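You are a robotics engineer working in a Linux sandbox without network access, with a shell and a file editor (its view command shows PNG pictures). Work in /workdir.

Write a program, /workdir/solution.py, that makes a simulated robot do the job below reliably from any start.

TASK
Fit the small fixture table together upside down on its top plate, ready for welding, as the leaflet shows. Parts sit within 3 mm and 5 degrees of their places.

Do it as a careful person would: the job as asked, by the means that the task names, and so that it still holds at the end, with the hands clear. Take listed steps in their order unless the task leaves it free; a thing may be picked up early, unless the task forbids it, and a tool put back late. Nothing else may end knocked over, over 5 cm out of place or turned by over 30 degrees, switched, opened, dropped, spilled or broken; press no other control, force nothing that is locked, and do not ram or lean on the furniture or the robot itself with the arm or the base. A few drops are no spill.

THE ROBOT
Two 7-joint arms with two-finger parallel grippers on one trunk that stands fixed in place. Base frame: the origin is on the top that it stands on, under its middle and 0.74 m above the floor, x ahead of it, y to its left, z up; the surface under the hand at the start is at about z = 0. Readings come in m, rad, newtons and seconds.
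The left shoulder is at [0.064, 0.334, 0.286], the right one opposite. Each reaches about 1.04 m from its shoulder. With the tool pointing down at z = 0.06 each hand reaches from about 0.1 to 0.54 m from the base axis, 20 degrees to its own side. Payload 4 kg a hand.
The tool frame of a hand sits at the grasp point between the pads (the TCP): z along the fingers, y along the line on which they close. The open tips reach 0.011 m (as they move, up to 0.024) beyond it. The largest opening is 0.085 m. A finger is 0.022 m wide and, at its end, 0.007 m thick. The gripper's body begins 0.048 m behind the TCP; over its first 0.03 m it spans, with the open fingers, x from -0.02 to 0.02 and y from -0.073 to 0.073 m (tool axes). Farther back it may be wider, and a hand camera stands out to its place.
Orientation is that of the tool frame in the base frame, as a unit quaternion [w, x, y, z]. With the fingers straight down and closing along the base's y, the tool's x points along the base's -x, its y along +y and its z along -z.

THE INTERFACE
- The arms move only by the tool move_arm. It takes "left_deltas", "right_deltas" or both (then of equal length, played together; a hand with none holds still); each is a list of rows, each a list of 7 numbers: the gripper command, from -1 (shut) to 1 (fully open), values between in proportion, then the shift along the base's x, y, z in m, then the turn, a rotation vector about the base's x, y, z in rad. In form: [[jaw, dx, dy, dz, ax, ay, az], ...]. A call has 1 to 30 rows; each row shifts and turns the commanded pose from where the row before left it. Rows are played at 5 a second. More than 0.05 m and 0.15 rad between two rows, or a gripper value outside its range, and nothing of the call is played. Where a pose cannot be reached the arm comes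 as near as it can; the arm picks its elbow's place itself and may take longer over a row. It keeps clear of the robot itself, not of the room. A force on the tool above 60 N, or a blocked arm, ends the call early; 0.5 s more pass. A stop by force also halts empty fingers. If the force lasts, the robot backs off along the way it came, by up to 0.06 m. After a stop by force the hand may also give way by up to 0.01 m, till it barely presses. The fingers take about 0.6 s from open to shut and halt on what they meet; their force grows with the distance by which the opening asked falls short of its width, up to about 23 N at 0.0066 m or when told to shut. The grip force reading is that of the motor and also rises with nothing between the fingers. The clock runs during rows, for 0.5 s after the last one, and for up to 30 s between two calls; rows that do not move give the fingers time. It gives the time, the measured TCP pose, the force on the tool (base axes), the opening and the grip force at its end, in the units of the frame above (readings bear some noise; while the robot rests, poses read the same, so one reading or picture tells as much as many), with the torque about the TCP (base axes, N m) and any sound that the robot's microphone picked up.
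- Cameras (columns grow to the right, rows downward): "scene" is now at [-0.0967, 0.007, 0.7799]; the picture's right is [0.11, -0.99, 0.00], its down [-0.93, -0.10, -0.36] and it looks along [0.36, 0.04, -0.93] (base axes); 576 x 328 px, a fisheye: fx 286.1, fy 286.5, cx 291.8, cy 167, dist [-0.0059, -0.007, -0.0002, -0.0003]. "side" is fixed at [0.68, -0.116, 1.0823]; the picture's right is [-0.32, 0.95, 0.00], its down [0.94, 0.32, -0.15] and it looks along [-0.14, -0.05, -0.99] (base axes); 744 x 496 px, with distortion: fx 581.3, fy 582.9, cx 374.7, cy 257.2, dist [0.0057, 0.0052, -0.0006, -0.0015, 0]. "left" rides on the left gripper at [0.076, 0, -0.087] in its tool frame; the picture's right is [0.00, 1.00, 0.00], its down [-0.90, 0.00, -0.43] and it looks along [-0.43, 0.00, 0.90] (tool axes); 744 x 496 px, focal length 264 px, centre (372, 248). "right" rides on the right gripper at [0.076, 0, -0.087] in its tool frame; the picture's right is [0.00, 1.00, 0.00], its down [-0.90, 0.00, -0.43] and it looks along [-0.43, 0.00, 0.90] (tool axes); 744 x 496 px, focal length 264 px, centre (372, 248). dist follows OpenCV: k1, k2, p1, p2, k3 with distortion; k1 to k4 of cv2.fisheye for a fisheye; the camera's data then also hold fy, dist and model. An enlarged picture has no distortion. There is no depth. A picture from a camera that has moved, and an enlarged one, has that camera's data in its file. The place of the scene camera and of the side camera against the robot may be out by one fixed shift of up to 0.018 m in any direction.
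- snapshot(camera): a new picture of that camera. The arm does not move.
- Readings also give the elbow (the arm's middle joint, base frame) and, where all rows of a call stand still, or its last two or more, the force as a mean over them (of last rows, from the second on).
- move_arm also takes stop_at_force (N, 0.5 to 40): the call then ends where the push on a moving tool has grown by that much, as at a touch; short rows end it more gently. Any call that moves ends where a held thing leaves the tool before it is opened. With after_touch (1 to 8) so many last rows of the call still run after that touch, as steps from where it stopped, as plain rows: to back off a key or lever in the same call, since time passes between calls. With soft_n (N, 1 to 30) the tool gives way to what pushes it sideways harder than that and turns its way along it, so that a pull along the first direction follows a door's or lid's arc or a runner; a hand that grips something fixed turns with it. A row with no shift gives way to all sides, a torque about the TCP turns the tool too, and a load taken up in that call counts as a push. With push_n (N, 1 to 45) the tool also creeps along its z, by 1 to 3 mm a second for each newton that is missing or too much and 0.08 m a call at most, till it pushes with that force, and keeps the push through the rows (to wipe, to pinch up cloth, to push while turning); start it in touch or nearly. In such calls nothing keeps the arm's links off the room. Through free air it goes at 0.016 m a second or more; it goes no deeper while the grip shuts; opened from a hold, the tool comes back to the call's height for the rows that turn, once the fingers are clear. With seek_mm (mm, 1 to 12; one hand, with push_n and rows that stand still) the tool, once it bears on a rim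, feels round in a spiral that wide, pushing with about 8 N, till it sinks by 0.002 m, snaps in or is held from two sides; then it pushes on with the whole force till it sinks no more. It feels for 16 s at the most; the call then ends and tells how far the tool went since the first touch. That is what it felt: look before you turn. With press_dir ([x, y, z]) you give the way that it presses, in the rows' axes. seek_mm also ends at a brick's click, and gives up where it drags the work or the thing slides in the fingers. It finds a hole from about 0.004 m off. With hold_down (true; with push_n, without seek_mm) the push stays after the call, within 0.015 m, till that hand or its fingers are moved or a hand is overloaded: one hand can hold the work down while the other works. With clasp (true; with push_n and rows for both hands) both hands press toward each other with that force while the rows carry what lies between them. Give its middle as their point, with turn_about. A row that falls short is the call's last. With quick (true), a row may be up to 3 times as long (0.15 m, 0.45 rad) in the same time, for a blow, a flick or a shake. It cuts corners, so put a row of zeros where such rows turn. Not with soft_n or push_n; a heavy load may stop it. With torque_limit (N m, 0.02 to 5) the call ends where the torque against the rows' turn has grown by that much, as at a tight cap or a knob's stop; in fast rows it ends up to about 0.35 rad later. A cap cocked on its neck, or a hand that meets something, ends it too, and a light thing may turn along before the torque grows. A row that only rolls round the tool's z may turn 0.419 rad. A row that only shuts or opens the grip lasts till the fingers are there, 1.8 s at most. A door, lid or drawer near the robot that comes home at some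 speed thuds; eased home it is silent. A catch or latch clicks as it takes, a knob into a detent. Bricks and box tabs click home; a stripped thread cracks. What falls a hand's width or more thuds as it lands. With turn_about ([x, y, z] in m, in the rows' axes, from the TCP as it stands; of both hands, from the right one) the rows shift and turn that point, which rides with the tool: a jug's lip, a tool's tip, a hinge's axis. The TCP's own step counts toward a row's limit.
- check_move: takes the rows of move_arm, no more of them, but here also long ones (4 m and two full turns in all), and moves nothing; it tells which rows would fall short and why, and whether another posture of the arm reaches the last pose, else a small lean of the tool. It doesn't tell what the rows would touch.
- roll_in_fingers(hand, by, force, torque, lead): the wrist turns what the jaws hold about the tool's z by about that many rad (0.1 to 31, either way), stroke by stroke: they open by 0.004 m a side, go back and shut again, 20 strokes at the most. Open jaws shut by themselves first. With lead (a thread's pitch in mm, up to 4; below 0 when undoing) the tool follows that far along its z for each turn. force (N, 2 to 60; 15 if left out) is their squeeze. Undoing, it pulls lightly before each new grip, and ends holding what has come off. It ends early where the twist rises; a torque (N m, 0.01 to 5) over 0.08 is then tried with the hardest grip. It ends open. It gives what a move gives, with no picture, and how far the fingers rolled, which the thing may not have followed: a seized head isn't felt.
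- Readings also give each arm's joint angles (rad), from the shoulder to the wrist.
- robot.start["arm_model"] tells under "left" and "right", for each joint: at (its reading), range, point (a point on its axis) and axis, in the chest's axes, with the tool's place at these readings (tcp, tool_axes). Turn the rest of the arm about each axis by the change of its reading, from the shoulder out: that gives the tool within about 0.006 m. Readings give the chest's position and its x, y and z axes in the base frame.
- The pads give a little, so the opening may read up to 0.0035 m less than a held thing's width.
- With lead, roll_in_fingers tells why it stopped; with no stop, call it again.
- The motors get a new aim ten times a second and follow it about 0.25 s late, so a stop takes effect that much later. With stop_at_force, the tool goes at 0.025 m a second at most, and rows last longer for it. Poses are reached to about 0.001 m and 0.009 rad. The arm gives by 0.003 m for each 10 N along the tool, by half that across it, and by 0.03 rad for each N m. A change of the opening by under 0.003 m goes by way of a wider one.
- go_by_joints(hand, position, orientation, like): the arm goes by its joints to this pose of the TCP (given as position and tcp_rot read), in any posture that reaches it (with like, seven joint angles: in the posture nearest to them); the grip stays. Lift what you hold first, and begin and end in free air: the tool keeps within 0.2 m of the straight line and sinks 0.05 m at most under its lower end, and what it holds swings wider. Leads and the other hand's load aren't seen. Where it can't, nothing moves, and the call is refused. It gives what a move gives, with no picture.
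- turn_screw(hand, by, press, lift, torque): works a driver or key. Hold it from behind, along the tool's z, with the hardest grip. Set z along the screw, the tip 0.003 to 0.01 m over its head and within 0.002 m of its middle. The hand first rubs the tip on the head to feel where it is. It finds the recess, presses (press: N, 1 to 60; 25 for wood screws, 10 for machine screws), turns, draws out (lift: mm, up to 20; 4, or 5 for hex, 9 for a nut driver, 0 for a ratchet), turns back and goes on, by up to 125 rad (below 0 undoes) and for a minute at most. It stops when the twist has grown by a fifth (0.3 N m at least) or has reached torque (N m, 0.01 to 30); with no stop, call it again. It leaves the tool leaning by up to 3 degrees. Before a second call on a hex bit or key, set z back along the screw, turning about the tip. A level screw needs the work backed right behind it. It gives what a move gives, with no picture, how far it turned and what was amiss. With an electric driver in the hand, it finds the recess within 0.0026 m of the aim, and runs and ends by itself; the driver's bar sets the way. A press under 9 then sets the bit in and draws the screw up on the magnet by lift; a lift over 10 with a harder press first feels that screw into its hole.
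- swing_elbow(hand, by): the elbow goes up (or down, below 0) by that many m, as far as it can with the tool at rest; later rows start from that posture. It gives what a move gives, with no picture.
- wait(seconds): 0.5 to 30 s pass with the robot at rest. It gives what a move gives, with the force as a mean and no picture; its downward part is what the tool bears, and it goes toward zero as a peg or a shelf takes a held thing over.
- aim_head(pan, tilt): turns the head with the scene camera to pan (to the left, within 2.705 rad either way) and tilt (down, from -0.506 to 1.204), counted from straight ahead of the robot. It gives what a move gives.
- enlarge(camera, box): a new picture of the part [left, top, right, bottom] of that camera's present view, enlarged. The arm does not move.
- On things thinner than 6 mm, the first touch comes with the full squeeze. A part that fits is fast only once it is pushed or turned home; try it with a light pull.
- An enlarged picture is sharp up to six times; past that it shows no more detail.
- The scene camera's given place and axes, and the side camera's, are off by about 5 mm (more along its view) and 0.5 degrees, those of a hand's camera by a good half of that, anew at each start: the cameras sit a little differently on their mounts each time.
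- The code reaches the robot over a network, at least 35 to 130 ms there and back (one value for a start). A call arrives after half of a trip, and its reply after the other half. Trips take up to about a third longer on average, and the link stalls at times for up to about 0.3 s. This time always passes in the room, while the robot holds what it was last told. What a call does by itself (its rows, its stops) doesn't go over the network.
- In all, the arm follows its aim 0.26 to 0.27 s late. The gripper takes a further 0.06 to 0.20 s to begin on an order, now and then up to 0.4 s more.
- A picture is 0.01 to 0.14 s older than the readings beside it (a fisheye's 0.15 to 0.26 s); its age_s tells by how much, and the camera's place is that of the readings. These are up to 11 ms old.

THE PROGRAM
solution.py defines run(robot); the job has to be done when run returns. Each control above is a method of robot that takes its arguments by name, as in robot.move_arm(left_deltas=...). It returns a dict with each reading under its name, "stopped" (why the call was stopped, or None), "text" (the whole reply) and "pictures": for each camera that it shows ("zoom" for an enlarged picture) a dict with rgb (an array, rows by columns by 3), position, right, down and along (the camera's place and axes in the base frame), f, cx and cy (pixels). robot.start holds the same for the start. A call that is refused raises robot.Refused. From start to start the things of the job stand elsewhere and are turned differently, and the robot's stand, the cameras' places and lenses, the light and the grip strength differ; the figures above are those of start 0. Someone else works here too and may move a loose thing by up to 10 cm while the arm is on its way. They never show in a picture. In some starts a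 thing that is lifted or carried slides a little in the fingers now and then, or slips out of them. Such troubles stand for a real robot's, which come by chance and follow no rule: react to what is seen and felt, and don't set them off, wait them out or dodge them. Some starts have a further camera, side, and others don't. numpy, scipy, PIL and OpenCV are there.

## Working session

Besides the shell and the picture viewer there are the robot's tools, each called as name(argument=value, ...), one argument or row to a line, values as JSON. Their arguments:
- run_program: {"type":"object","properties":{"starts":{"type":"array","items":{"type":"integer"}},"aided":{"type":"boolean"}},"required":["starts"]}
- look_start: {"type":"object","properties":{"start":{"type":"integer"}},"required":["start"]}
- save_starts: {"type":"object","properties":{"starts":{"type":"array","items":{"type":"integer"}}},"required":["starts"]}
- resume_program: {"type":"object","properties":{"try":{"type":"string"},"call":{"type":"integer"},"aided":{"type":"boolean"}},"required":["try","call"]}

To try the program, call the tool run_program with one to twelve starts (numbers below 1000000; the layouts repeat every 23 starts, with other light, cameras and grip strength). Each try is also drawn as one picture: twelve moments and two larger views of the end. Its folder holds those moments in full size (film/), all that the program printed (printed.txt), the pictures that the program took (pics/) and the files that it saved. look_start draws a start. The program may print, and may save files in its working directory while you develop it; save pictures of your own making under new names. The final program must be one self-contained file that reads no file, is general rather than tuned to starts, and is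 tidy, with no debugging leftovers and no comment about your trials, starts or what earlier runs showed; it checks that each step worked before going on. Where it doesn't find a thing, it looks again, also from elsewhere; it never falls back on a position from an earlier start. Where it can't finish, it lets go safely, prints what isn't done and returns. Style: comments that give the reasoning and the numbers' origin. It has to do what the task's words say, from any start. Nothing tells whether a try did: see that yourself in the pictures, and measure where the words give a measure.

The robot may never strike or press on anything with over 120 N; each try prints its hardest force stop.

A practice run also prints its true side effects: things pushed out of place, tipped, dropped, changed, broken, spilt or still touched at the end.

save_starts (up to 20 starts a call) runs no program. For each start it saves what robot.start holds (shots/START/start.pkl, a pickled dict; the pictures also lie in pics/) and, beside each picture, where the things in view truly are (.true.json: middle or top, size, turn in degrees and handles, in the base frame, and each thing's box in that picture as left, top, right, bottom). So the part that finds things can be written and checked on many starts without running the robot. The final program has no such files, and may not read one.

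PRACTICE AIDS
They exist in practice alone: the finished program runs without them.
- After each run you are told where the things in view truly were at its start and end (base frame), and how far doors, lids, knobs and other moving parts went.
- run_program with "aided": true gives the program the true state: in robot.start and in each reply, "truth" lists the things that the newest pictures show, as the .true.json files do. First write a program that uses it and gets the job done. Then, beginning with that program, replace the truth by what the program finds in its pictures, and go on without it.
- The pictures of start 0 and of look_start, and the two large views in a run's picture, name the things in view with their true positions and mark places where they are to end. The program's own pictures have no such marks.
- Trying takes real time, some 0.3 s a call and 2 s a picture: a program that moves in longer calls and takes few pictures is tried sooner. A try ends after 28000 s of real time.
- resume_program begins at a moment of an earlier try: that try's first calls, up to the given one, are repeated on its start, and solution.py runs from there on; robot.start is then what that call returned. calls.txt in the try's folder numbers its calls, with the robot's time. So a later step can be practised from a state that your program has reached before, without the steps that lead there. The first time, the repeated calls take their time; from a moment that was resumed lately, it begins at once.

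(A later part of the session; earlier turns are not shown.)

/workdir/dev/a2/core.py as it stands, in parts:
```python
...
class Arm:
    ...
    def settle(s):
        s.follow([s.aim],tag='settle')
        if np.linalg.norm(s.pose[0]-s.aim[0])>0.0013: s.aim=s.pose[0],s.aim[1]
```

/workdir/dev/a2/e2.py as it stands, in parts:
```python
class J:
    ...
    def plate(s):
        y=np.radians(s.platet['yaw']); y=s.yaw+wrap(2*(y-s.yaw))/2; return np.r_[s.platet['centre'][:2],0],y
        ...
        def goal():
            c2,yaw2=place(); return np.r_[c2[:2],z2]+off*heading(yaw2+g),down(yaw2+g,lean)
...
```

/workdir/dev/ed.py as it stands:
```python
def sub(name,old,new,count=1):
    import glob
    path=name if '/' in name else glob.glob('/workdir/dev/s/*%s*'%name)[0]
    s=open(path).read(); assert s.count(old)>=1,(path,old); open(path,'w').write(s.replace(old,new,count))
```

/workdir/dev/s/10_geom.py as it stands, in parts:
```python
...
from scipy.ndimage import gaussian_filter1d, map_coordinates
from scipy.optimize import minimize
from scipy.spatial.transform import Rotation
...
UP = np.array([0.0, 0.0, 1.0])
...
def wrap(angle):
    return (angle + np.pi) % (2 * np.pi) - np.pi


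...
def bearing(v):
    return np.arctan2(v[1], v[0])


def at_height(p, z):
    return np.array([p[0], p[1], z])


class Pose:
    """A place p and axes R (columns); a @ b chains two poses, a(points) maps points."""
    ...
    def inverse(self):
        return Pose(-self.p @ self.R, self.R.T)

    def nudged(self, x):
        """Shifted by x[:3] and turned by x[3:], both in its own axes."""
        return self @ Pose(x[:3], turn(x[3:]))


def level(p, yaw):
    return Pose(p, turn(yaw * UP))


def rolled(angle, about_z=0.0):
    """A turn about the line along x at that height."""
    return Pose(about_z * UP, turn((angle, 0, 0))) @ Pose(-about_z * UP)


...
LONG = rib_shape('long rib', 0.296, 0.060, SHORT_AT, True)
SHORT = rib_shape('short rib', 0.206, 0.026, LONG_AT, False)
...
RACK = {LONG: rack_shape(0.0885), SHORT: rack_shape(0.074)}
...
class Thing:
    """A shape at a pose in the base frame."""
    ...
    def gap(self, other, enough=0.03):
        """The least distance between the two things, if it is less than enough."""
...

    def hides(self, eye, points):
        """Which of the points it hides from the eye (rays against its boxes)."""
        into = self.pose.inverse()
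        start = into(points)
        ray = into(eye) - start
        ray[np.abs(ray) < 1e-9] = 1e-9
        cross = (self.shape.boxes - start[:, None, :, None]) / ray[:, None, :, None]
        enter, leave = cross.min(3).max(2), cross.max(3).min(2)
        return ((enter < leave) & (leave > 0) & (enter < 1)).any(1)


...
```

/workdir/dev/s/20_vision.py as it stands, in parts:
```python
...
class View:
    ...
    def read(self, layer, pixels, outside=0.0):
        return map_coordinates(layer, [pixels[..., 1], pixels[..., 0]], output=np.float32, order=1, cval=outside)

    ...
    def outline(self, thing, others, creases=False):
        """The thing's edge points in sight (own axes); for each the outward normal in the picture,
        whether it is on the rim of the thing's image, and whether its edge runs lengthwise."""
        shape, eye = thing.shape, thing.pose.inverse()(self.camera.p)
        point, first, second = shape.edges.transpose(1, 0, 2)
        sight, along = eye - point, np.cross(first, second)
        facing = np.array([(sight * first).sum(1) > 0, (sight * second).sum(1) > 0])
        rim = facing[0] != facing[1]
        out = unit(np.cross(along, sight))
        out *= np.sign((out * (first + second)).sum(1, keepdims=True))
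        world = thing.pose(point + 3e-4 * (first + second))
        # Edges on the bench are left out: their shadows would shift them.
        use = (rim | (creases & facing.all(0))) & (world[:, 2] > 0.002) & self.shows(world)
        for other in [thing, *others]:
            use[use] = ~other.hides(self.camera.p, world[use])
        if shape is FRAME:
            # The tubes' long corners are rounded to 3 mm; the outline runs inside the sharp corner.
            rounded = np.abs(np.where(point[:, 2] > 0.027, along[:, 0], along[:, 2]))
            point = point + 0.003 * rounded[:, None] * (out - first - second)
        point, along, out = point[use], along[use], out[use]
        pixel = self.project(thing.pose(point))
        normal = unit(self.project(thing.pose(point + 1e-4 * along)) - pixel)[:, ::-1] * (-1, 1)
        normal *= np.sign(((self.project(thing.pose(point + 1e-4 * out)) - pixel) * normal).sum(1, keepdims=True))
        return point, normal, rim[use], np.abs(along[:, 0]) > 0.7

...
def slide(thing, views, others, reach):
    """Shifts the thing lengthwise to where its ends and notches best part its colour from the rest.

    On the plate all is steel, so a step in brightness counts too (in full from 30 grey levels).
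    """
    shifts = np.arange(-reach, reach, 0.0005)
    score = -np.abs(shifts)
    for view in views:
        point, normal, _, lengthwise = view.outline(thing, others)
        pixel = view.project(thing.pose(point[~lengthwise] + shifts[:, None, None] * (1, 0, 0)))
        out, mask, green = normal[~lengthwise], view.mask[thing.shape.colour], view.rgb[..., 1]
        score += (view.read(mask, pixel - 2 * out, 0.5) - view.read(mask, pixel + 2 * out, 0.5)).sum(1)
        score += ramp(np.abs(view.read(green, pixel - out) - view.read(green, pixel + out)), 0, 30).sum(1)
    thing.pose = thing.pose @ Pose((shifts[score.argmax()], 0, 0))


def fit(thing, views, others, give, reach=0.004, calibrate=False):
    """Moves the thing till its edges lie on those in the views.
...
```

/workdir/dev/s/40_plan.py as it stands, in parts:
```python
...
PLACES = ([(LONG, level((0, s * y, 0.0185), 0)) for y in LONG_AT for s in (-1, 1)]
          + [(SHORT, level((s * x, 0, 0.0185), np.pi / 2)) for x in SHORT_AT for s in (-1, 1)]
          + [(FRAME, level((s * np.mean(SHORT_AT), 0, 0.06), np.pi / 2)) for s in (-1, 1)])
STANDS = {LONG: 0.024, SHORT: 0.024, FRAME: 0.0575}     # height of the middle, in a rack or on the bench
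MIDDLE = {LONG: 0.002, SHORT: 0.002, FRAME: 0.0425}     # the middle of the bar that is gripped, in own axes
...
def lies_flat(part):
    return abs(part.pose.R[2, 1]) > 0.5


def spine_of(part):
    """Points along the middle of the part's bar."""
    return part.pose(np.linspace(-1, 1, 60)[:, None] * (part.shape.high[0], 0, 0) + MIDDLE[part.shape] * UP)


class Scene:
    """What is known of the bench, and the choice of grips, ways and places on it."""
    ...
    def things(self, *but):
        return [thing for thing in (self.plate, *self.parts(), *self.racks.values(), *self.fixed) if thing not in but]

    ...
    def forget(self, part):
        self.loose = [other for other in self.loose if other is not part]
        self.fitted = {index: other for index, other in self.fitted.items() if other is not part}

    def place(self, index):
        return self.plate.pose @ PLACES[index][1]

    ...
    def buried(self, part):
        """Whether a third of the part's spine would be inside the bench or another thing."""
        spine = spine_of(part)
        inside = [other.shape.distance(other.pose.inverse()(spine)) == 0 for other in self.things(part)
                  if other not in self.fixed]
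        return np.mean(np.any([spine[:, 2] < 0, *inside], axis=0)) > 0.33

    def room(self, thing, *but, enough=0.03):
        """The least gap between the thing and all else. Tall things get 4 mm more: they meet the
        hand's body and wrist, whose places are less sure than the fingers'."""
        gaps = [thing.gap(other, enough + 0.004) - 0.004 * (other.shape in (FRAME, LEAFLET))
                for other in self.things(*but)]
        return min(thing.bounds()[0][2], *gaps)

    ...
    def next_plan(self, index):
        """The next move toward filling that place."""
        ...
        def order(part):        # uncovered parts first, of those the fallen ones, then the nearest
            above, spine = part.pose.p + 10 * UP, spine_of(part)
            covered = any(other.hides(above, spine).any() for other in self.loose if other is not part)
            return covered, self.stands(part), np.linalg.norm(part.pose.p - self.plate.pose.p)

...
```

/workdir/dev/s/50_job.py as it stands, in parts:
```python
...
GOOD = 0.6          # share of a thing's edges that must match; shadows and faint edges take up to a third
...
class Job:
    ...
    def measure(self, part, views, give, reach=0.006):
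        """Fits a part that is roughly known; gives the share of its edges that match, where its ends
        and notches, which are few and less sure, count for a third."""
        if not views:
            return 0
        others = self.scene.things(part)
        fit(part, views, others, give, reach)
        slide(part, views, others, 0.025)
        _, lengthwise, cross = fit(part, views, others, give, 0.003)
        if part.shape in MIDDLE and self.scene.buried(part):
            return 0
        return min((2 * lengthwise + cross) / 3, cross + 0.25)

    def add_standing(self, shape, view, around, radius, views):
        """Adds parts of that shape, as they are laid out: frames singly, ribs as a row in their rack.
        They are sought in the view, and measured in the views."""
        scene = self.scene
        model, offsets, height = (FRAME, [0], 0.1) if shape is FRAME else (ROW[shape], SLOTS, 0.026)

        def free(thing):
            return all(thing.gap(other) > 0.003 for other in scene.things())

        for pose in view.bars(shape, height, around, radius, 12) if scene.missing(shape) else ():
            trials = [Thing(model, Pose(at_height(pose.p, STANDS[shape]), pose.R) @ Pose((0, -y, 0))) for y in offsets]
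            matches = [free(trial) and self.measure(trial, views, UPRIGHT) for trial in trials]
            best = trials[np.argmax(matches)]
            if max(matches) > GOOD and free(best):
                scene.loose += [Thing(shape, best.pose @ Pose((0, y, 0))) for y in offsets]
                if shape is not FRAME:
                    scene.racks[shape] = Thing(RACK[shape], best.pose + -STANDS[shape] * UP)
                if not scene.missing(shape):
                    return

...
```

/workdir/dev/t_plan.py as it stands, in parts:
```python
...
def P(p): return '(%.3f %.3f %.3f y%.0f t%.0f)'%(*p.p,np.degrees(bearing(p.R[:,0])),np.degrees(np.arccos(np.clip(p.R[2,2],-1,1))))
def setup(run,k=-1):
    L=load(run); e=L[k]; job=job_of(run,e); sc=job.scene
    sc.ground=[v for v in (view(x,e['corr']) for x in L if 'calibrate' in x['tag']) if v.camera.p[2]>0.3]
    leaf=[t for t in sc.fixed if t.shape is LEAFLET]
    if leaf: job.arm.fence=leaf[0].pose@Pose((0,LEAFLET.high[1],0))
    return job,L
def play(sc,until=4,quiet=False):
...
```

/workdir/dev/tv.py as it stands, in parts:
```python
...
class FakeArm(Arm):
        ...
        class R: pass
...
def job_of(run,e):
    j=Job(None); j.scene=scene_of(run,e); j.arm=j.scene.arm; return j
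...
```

View /tmp/o.png

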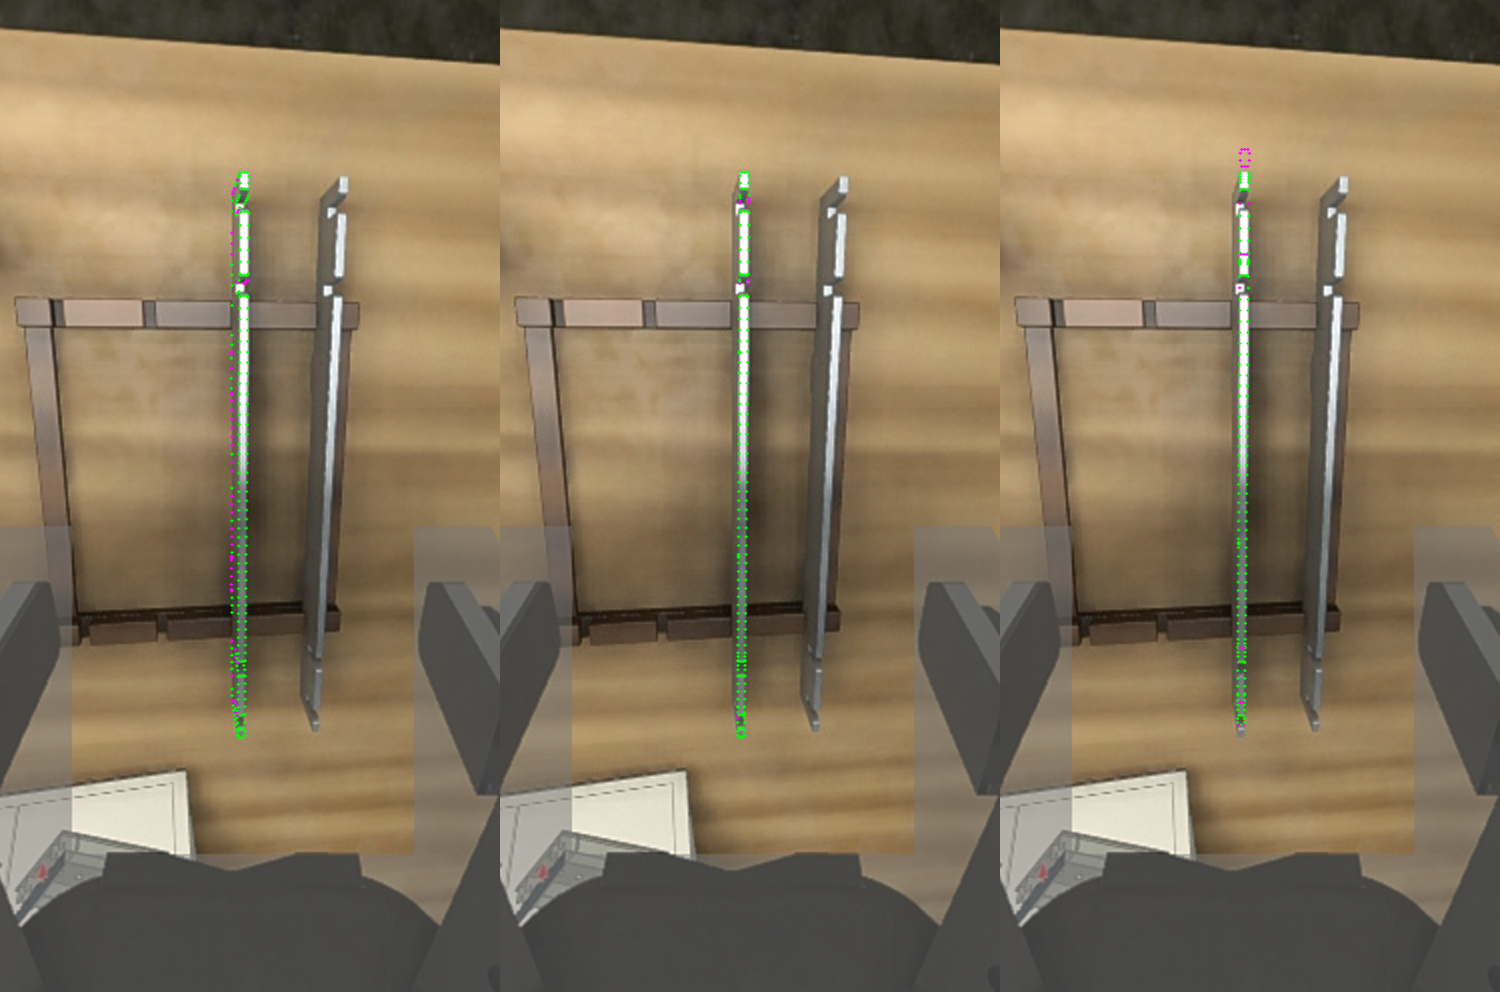

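```bash
cd /workdir && rm -rf dev/s_old3 && cp -r dev/s dev/s_old3 && cat > /tmp/e.py <<'E'
exec(open('/workdir/dev/ed.py').read())
sub('geom','from scipy.optimize import minimize','from scipy.optimize import linprog, minimize')
sub('geom','''    def hides(self, eye, points):
        """Which of the points it hides from the eye (rays against its boxes)."""
        into = self.pose.inverse()
        start = into(points)
        ray = into(eye) - start
        ray[np.abs(ray) < 1e-9] = 1e-9
        cross = (self.shape.boxes - start[:, None, :, None]) / ray[:, None, :, None]
        enter, leave = cross.min(3).max(2), cross.max(3).min(2)
        return ((enter < leave) & (leave > 0) & (enter < 1)).any(1)
''','''    def meets(self, starts, ends):
        """For each straight way, the share of it that lies before this thing; 1 if it passes clear."""
        into = self.pose.inverse()
        start = into(starts)
        ray = into(ends) - start
        ray[np.abs(ray) < 1e-9] = 1e-9
        cross = (self.shape.boxes - start[:, None, :, None]) / ray[:, None, :, None]
        enter, leave = cross.min(3).max(2), cross.max(3).min(2)
        return np.where((enter < leave) & (leave > 0), enter, 1).min(1, initial=1)
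''')
sub('vision','use[use] = ~other.hides(self.camera.p, world[use])','use[use] = other.meets(world[use], self.camera.p) == 1')
sub('plan','''            above, spine = part.pose.p + 10 * UP, spine_of(part)
            covered = any(other.hides(above, spine).any() for other in self.loose if other is not part)
''','''            spine = spine_of(part)
            covered = any(other.meets(spine, spine + UP).min() < 1 for other in self.loose if other is not part)
''')
sub('plan','''    def room(self, thing''','''    def settle(self, part):
        """Lays a part that is on its side onto what is under it, if that moves no point by over 4 mm.

        The pictures give its height and roll less well than the fingertips need them. It rests in that
        plane, of all that clear its supports, which is the lowest at its middle.
        """
        shape, pose = part.shape, part.pose
        side = np.sign(pose.R[2, 1])
        face = np.array([(x, -side * shape.high[1], z) for (x0, x1), _, (z0, z1) in shape.boxes
                         for x in np.arange(x0 + 0.0015, x1, 0.003) for z in np.linspace(z0 + 0.0015, z1 - 0.0015, 6)])
        above = pose(face) + 0.004 * UP
        free = np.min([other.meets(above, above * (1, 1, 0)) for other in self.things(part)], axis=0)
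        terms = np.column_stack([np.ones(len(face)), face[:, 0], face[:, 2]])
        gaps = np.where(free > 0, free, 1) * above[:, 2] - 0.004        # what starts inside a thing is beside it
        sink = linprog([-1, 0, -MIDDLE[shape]], A_ub=terms, b_ub=gaps, bounds=(None, None)).x
        if sink is not None and np.abs(terms @ sink).max() < 0.004:
            part.pose = (pose + -sink[0] * UP).nudged([0, 0, 0, side * sink[2], 0, -side * sink[1]])

    def room(self, thing''')
sub('job','''        fit(part, views, others, give, reach)
        slide(part, views, others, 0.025)
        _, lengthwise, cross = fit(part, views, others, give, 0.003)
        if part.shape in MIDDLE and self.scene.buried(part):
            return 0
        return min((2 * lengthwise + cross) / 3, cross + 0.25)
''','''        fit(part, views, others, give, reach)
        slid, results = slide(part, views, others, 0.025), []
        for pose in [slid] + [part.pose] * int(np.linalg.norm(slid.p - part.pose.p) > 0.002):
            part.pose = pose
            _, lengthwise, cross = fit(part, views, others, give, 0.003)
            results.append((min((2 * lengthwise + cross) / 3, cross + 0.25), part.pose))
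        match, part.pose = max(results, key=lambda result: result[0])
        if part.shape in MIDDLE and match > GOOD and lies_flat(part):
            self.scene.settle(part)
        return 0 if part.shape in MIDDLE and self.scene.buried(part) else match
''')
sub('vision','''    """Shifts the thing lengthwise to where its ends and notches best part its colour from the rest.
''','''    """The thing's pose, shifted lengthwise to where its ends and notches best part its colour from the rest.
''')
sub('vision','''    thing.pose = thing.pose @ Pose((shifts[score.argmax()], 0, 0))''','''    return thing.pose @ Pose((shifts[score.argmax()], 0, 0))''')
sub('job','''scene.racks[shape] = Thing(RACK[shape], best.pose + -STANDS[shape] * UP)''','''scene.racks[shape] = Thing(RACK[shape], level(at_height(best.pose.p, 0), bearing(best.pose.R[:, 0])))''')
E
python /tmp/e.py; grep -n "hides\|slide(" dev/s/*.py dev/*.py | head
cat > /tmp/a.py <<'E'
exec(open('/workdir/dev/t_plan.py').read().split("if __name__")[0])
for run in ('020_start9','020_start10'):
    job,L=setup(run); sc=job.scene; arm=sc.arm
    for r in sc.racks.values(): r.pose=level(at_height(r.pose.p,0),bearing(r.pose.R[:,0]))
    shape=LONG if run.endswith('9') else SHORT
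    part=[p for p in sc.loose if p.shape is shape][0]; print(P(part.pose),part.pose.R[2]); c=time.process_time(); sc.settle(part); print(P(part.pose),part.pose.p*1e3,part.pose.R[2],time.process_time()-c)
    print(play(sc,10))
E
python /tmp/a.py
```

```text
dev/s/20_vision.py:159:def slide(thing, views, others, reach):
dev/s/50_job.py:197:        slid, results = slide(part, views, others, 0.025), []
(0.441 -0.020 0.002 y-180 t90) [0. 1. 0.]
(0.441 -0.020 0.002 y-180 t90) [441.13 -19.98   2.  ] [0. 1. 0.] 0.05139885899999985
   3 long rib (0.441 -0.020 0.002 y-180 t90) side cost 0.0 -> (0.750 0.175 0.020 y90 t90) cpu 0.2
   3 long rib (0.750 0.175 0.020 y90 t90) top cost 7.0 -> PLACE cpu 0.0
   4 short rib (0.218 0.135 0.024 y90 t0) top cost 0.1 -> PLACE cpu 0.2
   5 short rib (0.173 0.135 0.024 y90 t0) top cost 0.3 -> PLACE cpu 0.2
   6 short rib (0.128 0.135 0.024 y90 t0) top cost 0.4 -> PLACE cpu 0.2
   7 short rib (0.083 0.135 0.025 y90 t0) top cost 0.4 -> PLACE cpu 0.2
   8 leg frame (0.549 0.344 0.058 y0 t0) top cost 0.0 -> PLACE cpu 0.0
   9 leg frame (0.239 0.330 0.058 y169 t0) top cost 0.4 -> PLACE cpu 0.0
(True, ['side', 'top!', 'top!', 'top!', 'top!', 'top!', 'top!', 'top!'])
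(0.263 0.132 0.001 y90 t86) [-0.01  1.    0.07]
(0.263 0.132 0.002 y90 t90) [263.34 132.05   2.  ] [-0.  1.  0.] 0.030978199999999845
   7 short rib (0.263 0.132 0.002 y90 t90) side cost 1.2 -> (0.750 0.174 0.020 y90 t90) cpu 0.1
   7 short rib (0.750 0.174 0.020 y90 t90) top cost 7.0 -> PLACE cpu 0.0
   8 leg frame (0.547 0.319 0.057 y162 t0) top cost 0.0 -> PLACE cpu 0.0
   9 leg frame (0.284 0.343 0.057 y-178 t0) top cost 0.1 -> PLACE cpu 0.0
(True, ['side', 'top!', 'top!', 'top!'])
```

```bash
cd /workdir && cat > dev/t_stress.py <<'E'
exec(open('/workdir/dev/t_plan.py').read().split("if __name__")[0])
import copy
def drop(sc,part,xy,yaw,side):
    """Quasi-static rest of a part dropped flat from above."""
    part.pose=level((*xy,0.2),yaw)@rolled(side*np.pi/2)
    for it in range(4):
        shape,pose=part.shape,part.pose; side=np.sign(pose.R[2,1])
        face=np.array([(x,-side*shape.high[1],z) for (x0,x1),_,(z0,z1) in shape.boxes for x in np.arange(x0+0.0002,x1,0.002) for z in np.linspace(z0+0.0002,z1-0.0002,8)])
        above=pose(face); h=above[:,2].copy(); above[:,2]=0.25
        free=np.min([o.meets(above,above*(1,1,0)) for o in sc.things(part) if o not in sc.fixed],axis=0)
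        gaps=h-0.25*(1-free); terms=np.column_stack([np.ones(len(face)),face[:,0],face[:,2]])
        s=linprog([-1,0,-MIDDLE[shape]],A_ub=terms,b_ub=gaps,bounds=(None,None)).x
        if s is None or abs(s[2])>0.8 or abs(s[1])>0.5: return False
        part.pose=(pose+-s[0]*UP).nudged([0,0,0,side*s[2],0,-side*s[1]])
    return np.abs(s).max()<0.01 and abs(part.pose.R[2,1])>0.8 and all(part.gap(o)>0.003 for o in sc.fixed)
def clone(sc):
    s=copy.copy(sc); s.loose=[Thing(p.shape,p.pose) for p in sc.loose]; s.fitted={k:Thing(p.shape,p.pose) for k,p in sc.fitted.items()}; return s
_B={}
def stages(run):
    if run in _B: return _B[run]
    job,L=setup(run); e=next(x for x in L if 'inspect' in x['tag']); j=job_of(run,e); sc=j.scene; sc.ground=job.scene.ground; j.arm.fence=job.arm.fence
    for r in sc.racks.values(): r.pose=level(at_height(r.pose.p,0),bearing(r.pose.R[:,0]))
    out={}
    while len(sc.fitted)<10:
        idx=len(sc.fitted); pl=sc.next_plan(idx); fit_=np.linalg.norm(pl.goal.p-sc.place(idx).p)<0.001
        sc.forget(pl.part)
        if fit_: out[idx]=(clone(sc),pl.part.pose,pl.goal); sc.fitted[idx]=pl.part
        else: sc.loose.append(pl.part)
        pl.part.pose=pl.goal
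    _B[run]=out; return out
RUNS=['020_start%d'%k for k in (0,1,2,5,6,8,9,10,11,12)]+['017_start7','019_start22']
def case(seed,idxs=range(8)):
    rng=np.random.default_rng(seed); run=RUNS[seed%len(RUNS)]; idx=int(rng.choice(list(idxs))); base,a,b=stages(run)[idx]
    for _ in range(50):
        sc=clone(base); t=rng.uniform(0,1); part=Thing(PLACES[idx][0],a)
        ya,yb=bearing(a.R[:,0]),bearing(b.R[:,0]); dy=wrap(2*(yb-ya))/2*rng.choice([1,-1] if abs(abs(wrap(2*(yb-ya))/2)-np.pi/2)<0.1 else [1])
        xy=(a.p+t*(b.p-a.p))[:2]+rng.normal(0,0.02,2); yaw=ya+np.clip(2*t-1,0,1)*dy+rng.normal(0,0.17)
        if drop(sc,part,xy,yaw,rng.choice([-1,1])): sc.loose.append(part); return run,idx,sc,part
    return None
def plot(sc,hl=None,extra=()):
    im=np.full((700,700,3),255,'u1'); c=sc.plate.pose.p
    def px(p): return np.int32(np.column_stack([350-(p[:,1]-c[1])*800,350-(p[:,0]-c[0])*800]))
    for t in sorted(sc.things()+list(extra),key=lambda t:t.pose.p[2]):
        col=(0,200,0) if t is hl else {'steel':(150,150,150),'red':(0,0,200),'brown':(30,80,130)}.get(t.shape.colour,(0,0,0))
        for box in t.pose(t.shape.corners).reshape(-1,8,3): cv2.polylines(im,[cv2.convexHull(px(box))],True,col,1)
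    return im
if __name__=='__main__':
    lo,hi=int(sys.argv[1]),int(sys.argv[2]); bad=[]; n=0; idxs=range(8,10) if 'frames' in sys.argv else range(8)
    for seed in range(lo,hi):
        c=case(seed,idxs)
        if not c: continue
        run,idx,sc,part=c; p0=P(part.pose); n+=1; c0=time.process_time(); ok,out=play(sc,4 if idx<4 else 8 if idx<8 else 10,True)
        if not ok: bad.append(seed)
        if not ok or 'v' in sys.argv or len(out)>9: print(seed,run,idx,p0,ok,' '.join(out),'cpu %.0f'%(time.process_time()-c0),flush=True)
    print('bad',len(bad),'of',n,bad)
E
(timeout 560 python dev/t_stress.py 0 100 > /tmp/s1.txt 2>&1 & timeout 560 python dev/t_stress.py 100 200 > /tmp/s2.txt 2>&1; wait); cat /tmp/s1.txt /tmp/s2.txt
```

```text
27 020_start5 0 (0.702 0.165 0.035 y79 t113) False top! top! NO PLAN 2 cpu 6
35 019_start22 0 (0.600 0.146 0.007 y104 t95) False top top top top top top top top top top top top top top top top top top top top top top top top top top top top top top cpu 49
bad 2 of 100 [27, 35]
107 019_start22 0 (0.571 0.165 0.007 y75 t90) False top top top top top top top top top top top top top top top top top top top top top top top top top top top top top top cpu 46
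126 020_start9 2 (0.456 0.270 0.002 y178 t90) False top! top top top top top top top top top top top top top top top top top top top top top top top top top top top top top cpu 436
```

```bash
cd /workdir && cat > dev/t_case.py <<'E'
exec(open('/workdir/dev/t_stress.py').read().split("if __name__=='__main__':\n    lo")[0])
ims=[]
_np=Scene.next_plan
for seed in [int(a) for a in sys.argv[1:] if a.isdigit()]:
    run,idx,sc,part=case(seed,range(8,10) if 'frames' in sys.argv else range(8)); print(seed,run,idx,P(part.pose)); a=plot(sc,part)
    cnt=[0]
    def np_(s,i):
        cnt[0]+=1
        return _np(s,i) if cnt[0]<7 else None
    Scene.next_plan=np_
    play(sc,4 if idx<4 else 8 if idx<8 else 10); im=np.vstack([a[100:600],plot(sc,part)[100:600]])[:,100:600].copy(); cv2.putText(im,str(seed),(5,25),0,0.8,(0,0,0),2); ims.append(im)
cv2.imwrite('/tmp/o.png',np.hstack(ims))
E
timeout 500 python dev/t_case.py 27 35 107 126
```

```text
27 020_start5 0 (0.702 0.165 0.035 y79 t113)
   0 long rib (0.772 0.175 0.023 y90 t0) top cost 0.5 -> PLACE cpu 0.4
   1 long rib (0.817 0.175 0.023 y90 t0) top cost 2.1 -> PLACE cpu 0.3
  NO PLAN 2 cpu 3.8Traceback (most recent call last):
  File "/workdir/dev/t_case.py", line 5, in <module>
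    run,idx,sc,part=case(seed,range(8,10) if 'frames' in sys.argv else range(8)); print(seed,run,idx,P(part.pose)); a=plot(sc,part)
                    ~~~~^^^^^^^^^^^^^^^^^^^^^^^^^^^^^^^^^^^^^^^^^^^^^^^^^^^^^^^^
  File "<string>", line 33, in case
  File "<string>", line 25, in stages
AttributeError: 'NoneType' object has no attribute 'goal'
```

View /tmp/o.png

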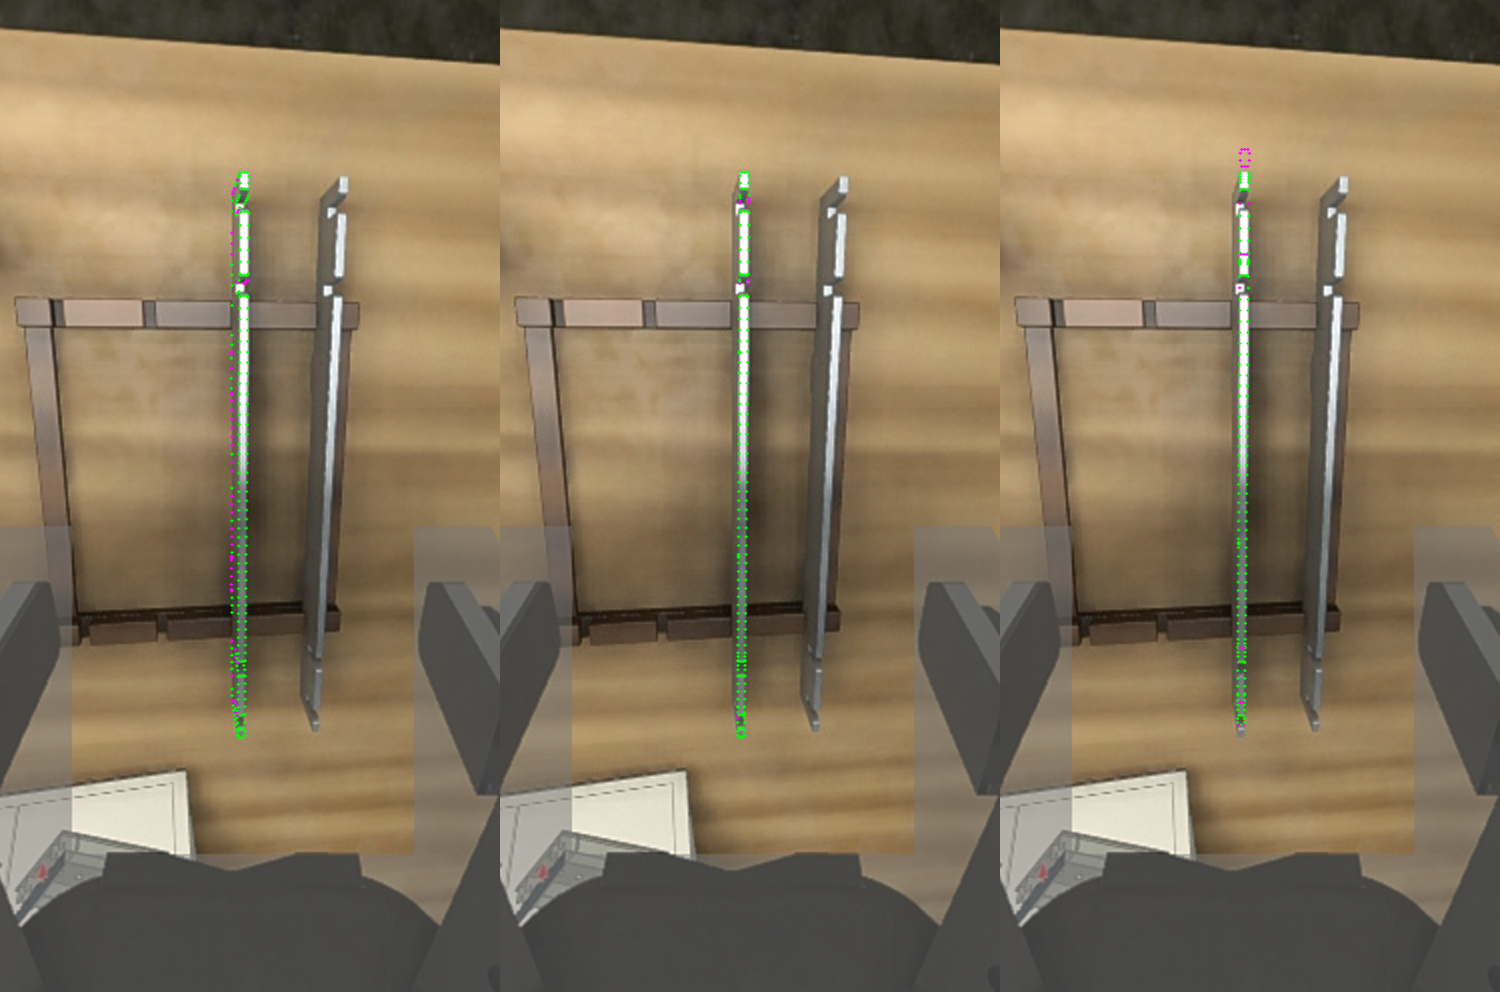

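```bash
cd /workdir && python - <<'E'
exec(open('/workdir/dev/ed.py').read())
sub('/workdir/dev/t_case.py',"    run,idx,sc,part=case(","    Scene.next_plan=_np\n    run,idx,sc,part=case(")
E
timeout 560 python dev/t_case.py 27 35 107 126
```

```text
27 020_start5 0 (0.702 0.165 0.035 y79 t113)
   0 long rib (0.772 0.175 0.023 y90 t0) top cost 0.5 -> PLACE cpu 0.4
   1 long rib (0.817 0.175 0.023 y90 t0) top cost 2.1 -> PLACE cpu 0.3
  NO PLAN 2 cpu 4.2
35 019_start22 0 (0.600 0.146 0.007 y104 t95)
   0 long rib (0.727 0.175 0.024 y90 t0) top cost 0.0 -> (0.728 0.175 0.024 y-90 t0) cpu 1.0
   0 long rib (0.728 0.175 0.024 y-90 t0) top cost 0.0 -> (0.728 0.175 0.024 y-90 t0) cpu 1.9
   0 long rib (0.728 0.175 0.024 y-90 t0) top cost 0.0 -> (0.728 0.175 0.024 y-90 t0) cpu 1.5
   0 long rib (0.728 0.175 0.024 y-90 t0) top cost 0.0 -> (0.728 0.175 0.024 y-90 t0) cpu 1.5
   0 long rib (0.728 0.175 0.024 y-90 t0) top cost 0.0 -> (0.728 0.175 0.024 y-90 t0) cpu 1.5
   0 long rib (0.728 0.175 0.024 y-90 t0) top cost 0.0 -> (0.728 0.175 0.024 y-90 t0) cpu 1.6
  NO PLAN 0 cpu 0.0
107 019_start22 0 (0.571 0.165 0.007 y75 t90)
   0 leg frame (0.253 -0.007 0.058 y0 t0) top cost 0.0 -> (0.253 -0.007 0.058 y0 t0) cpu 1.7
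   0 leg frame (0.253 -0.007 0.058 y0 t0) top cost 0.0 -> (0.253 -0.007 0.058 y0 t0) cpu 1.4
   0 leg frame (0.253 -0.007 0.058 y0 t0) top cost 0.0 -> (0.253 -0.007 0.058 y0 t0) cpu 1.4
   0 leg frame (0.253 -0.007 0.058 y0 t0) top cost 0.0 -> (0.253 -0.007 0.058 y0 t0) cpu 1.4
   0 leg frame (0.253 -0.007 0.058 y0 t0) top cost 0.0 -> (0.253 -0.007 0.058 y0 t0) cpu 1.4
   0 leg frame (0.253 -0.007 0.058 y0 t0) top cost 0.0 -> (0.253 -0.007 0.058 y0 t0) cpu 1.5
  NO PLAN 0 cpu 0.0
126 020_start9 2 (0.456 0.270 0.002 y178 t90)
   2 long rib (0.818 0.176 0.023 y90 t0) top cost 2.2 -> PLACE cpu 3.6
   3 leg frame (0.489 0.344 0.058 y0 t0) top cost 0.0 -> (0.489 0.344 0.058 y0 t0) cpu 15.7
   3 leg frame (0.489 0.344 0.058 y0 t0) top cost 0.0 -> (0.489 0.344 0.058 y0 t0) cpu 15.6
   3 leg frame (0.489 0.344 0.058 y0 t0) top cost 0.0 -> (0.489 0.344 0.058 y0 t0) cpu 15.9
   3 leg frame (0.489 0.344 0.058 y0 t0) top cost 0.0 -> (0.489 0.344 0.058 y0 t0) cpu 16.3
   3 leg frame (0.489 0.344 0.058 y0 t0) top cost 0.0 -> (0.489 0.344 0.058 y0 t0) cpu 16.3
  NO PLAN 3 cpu 0.0
```

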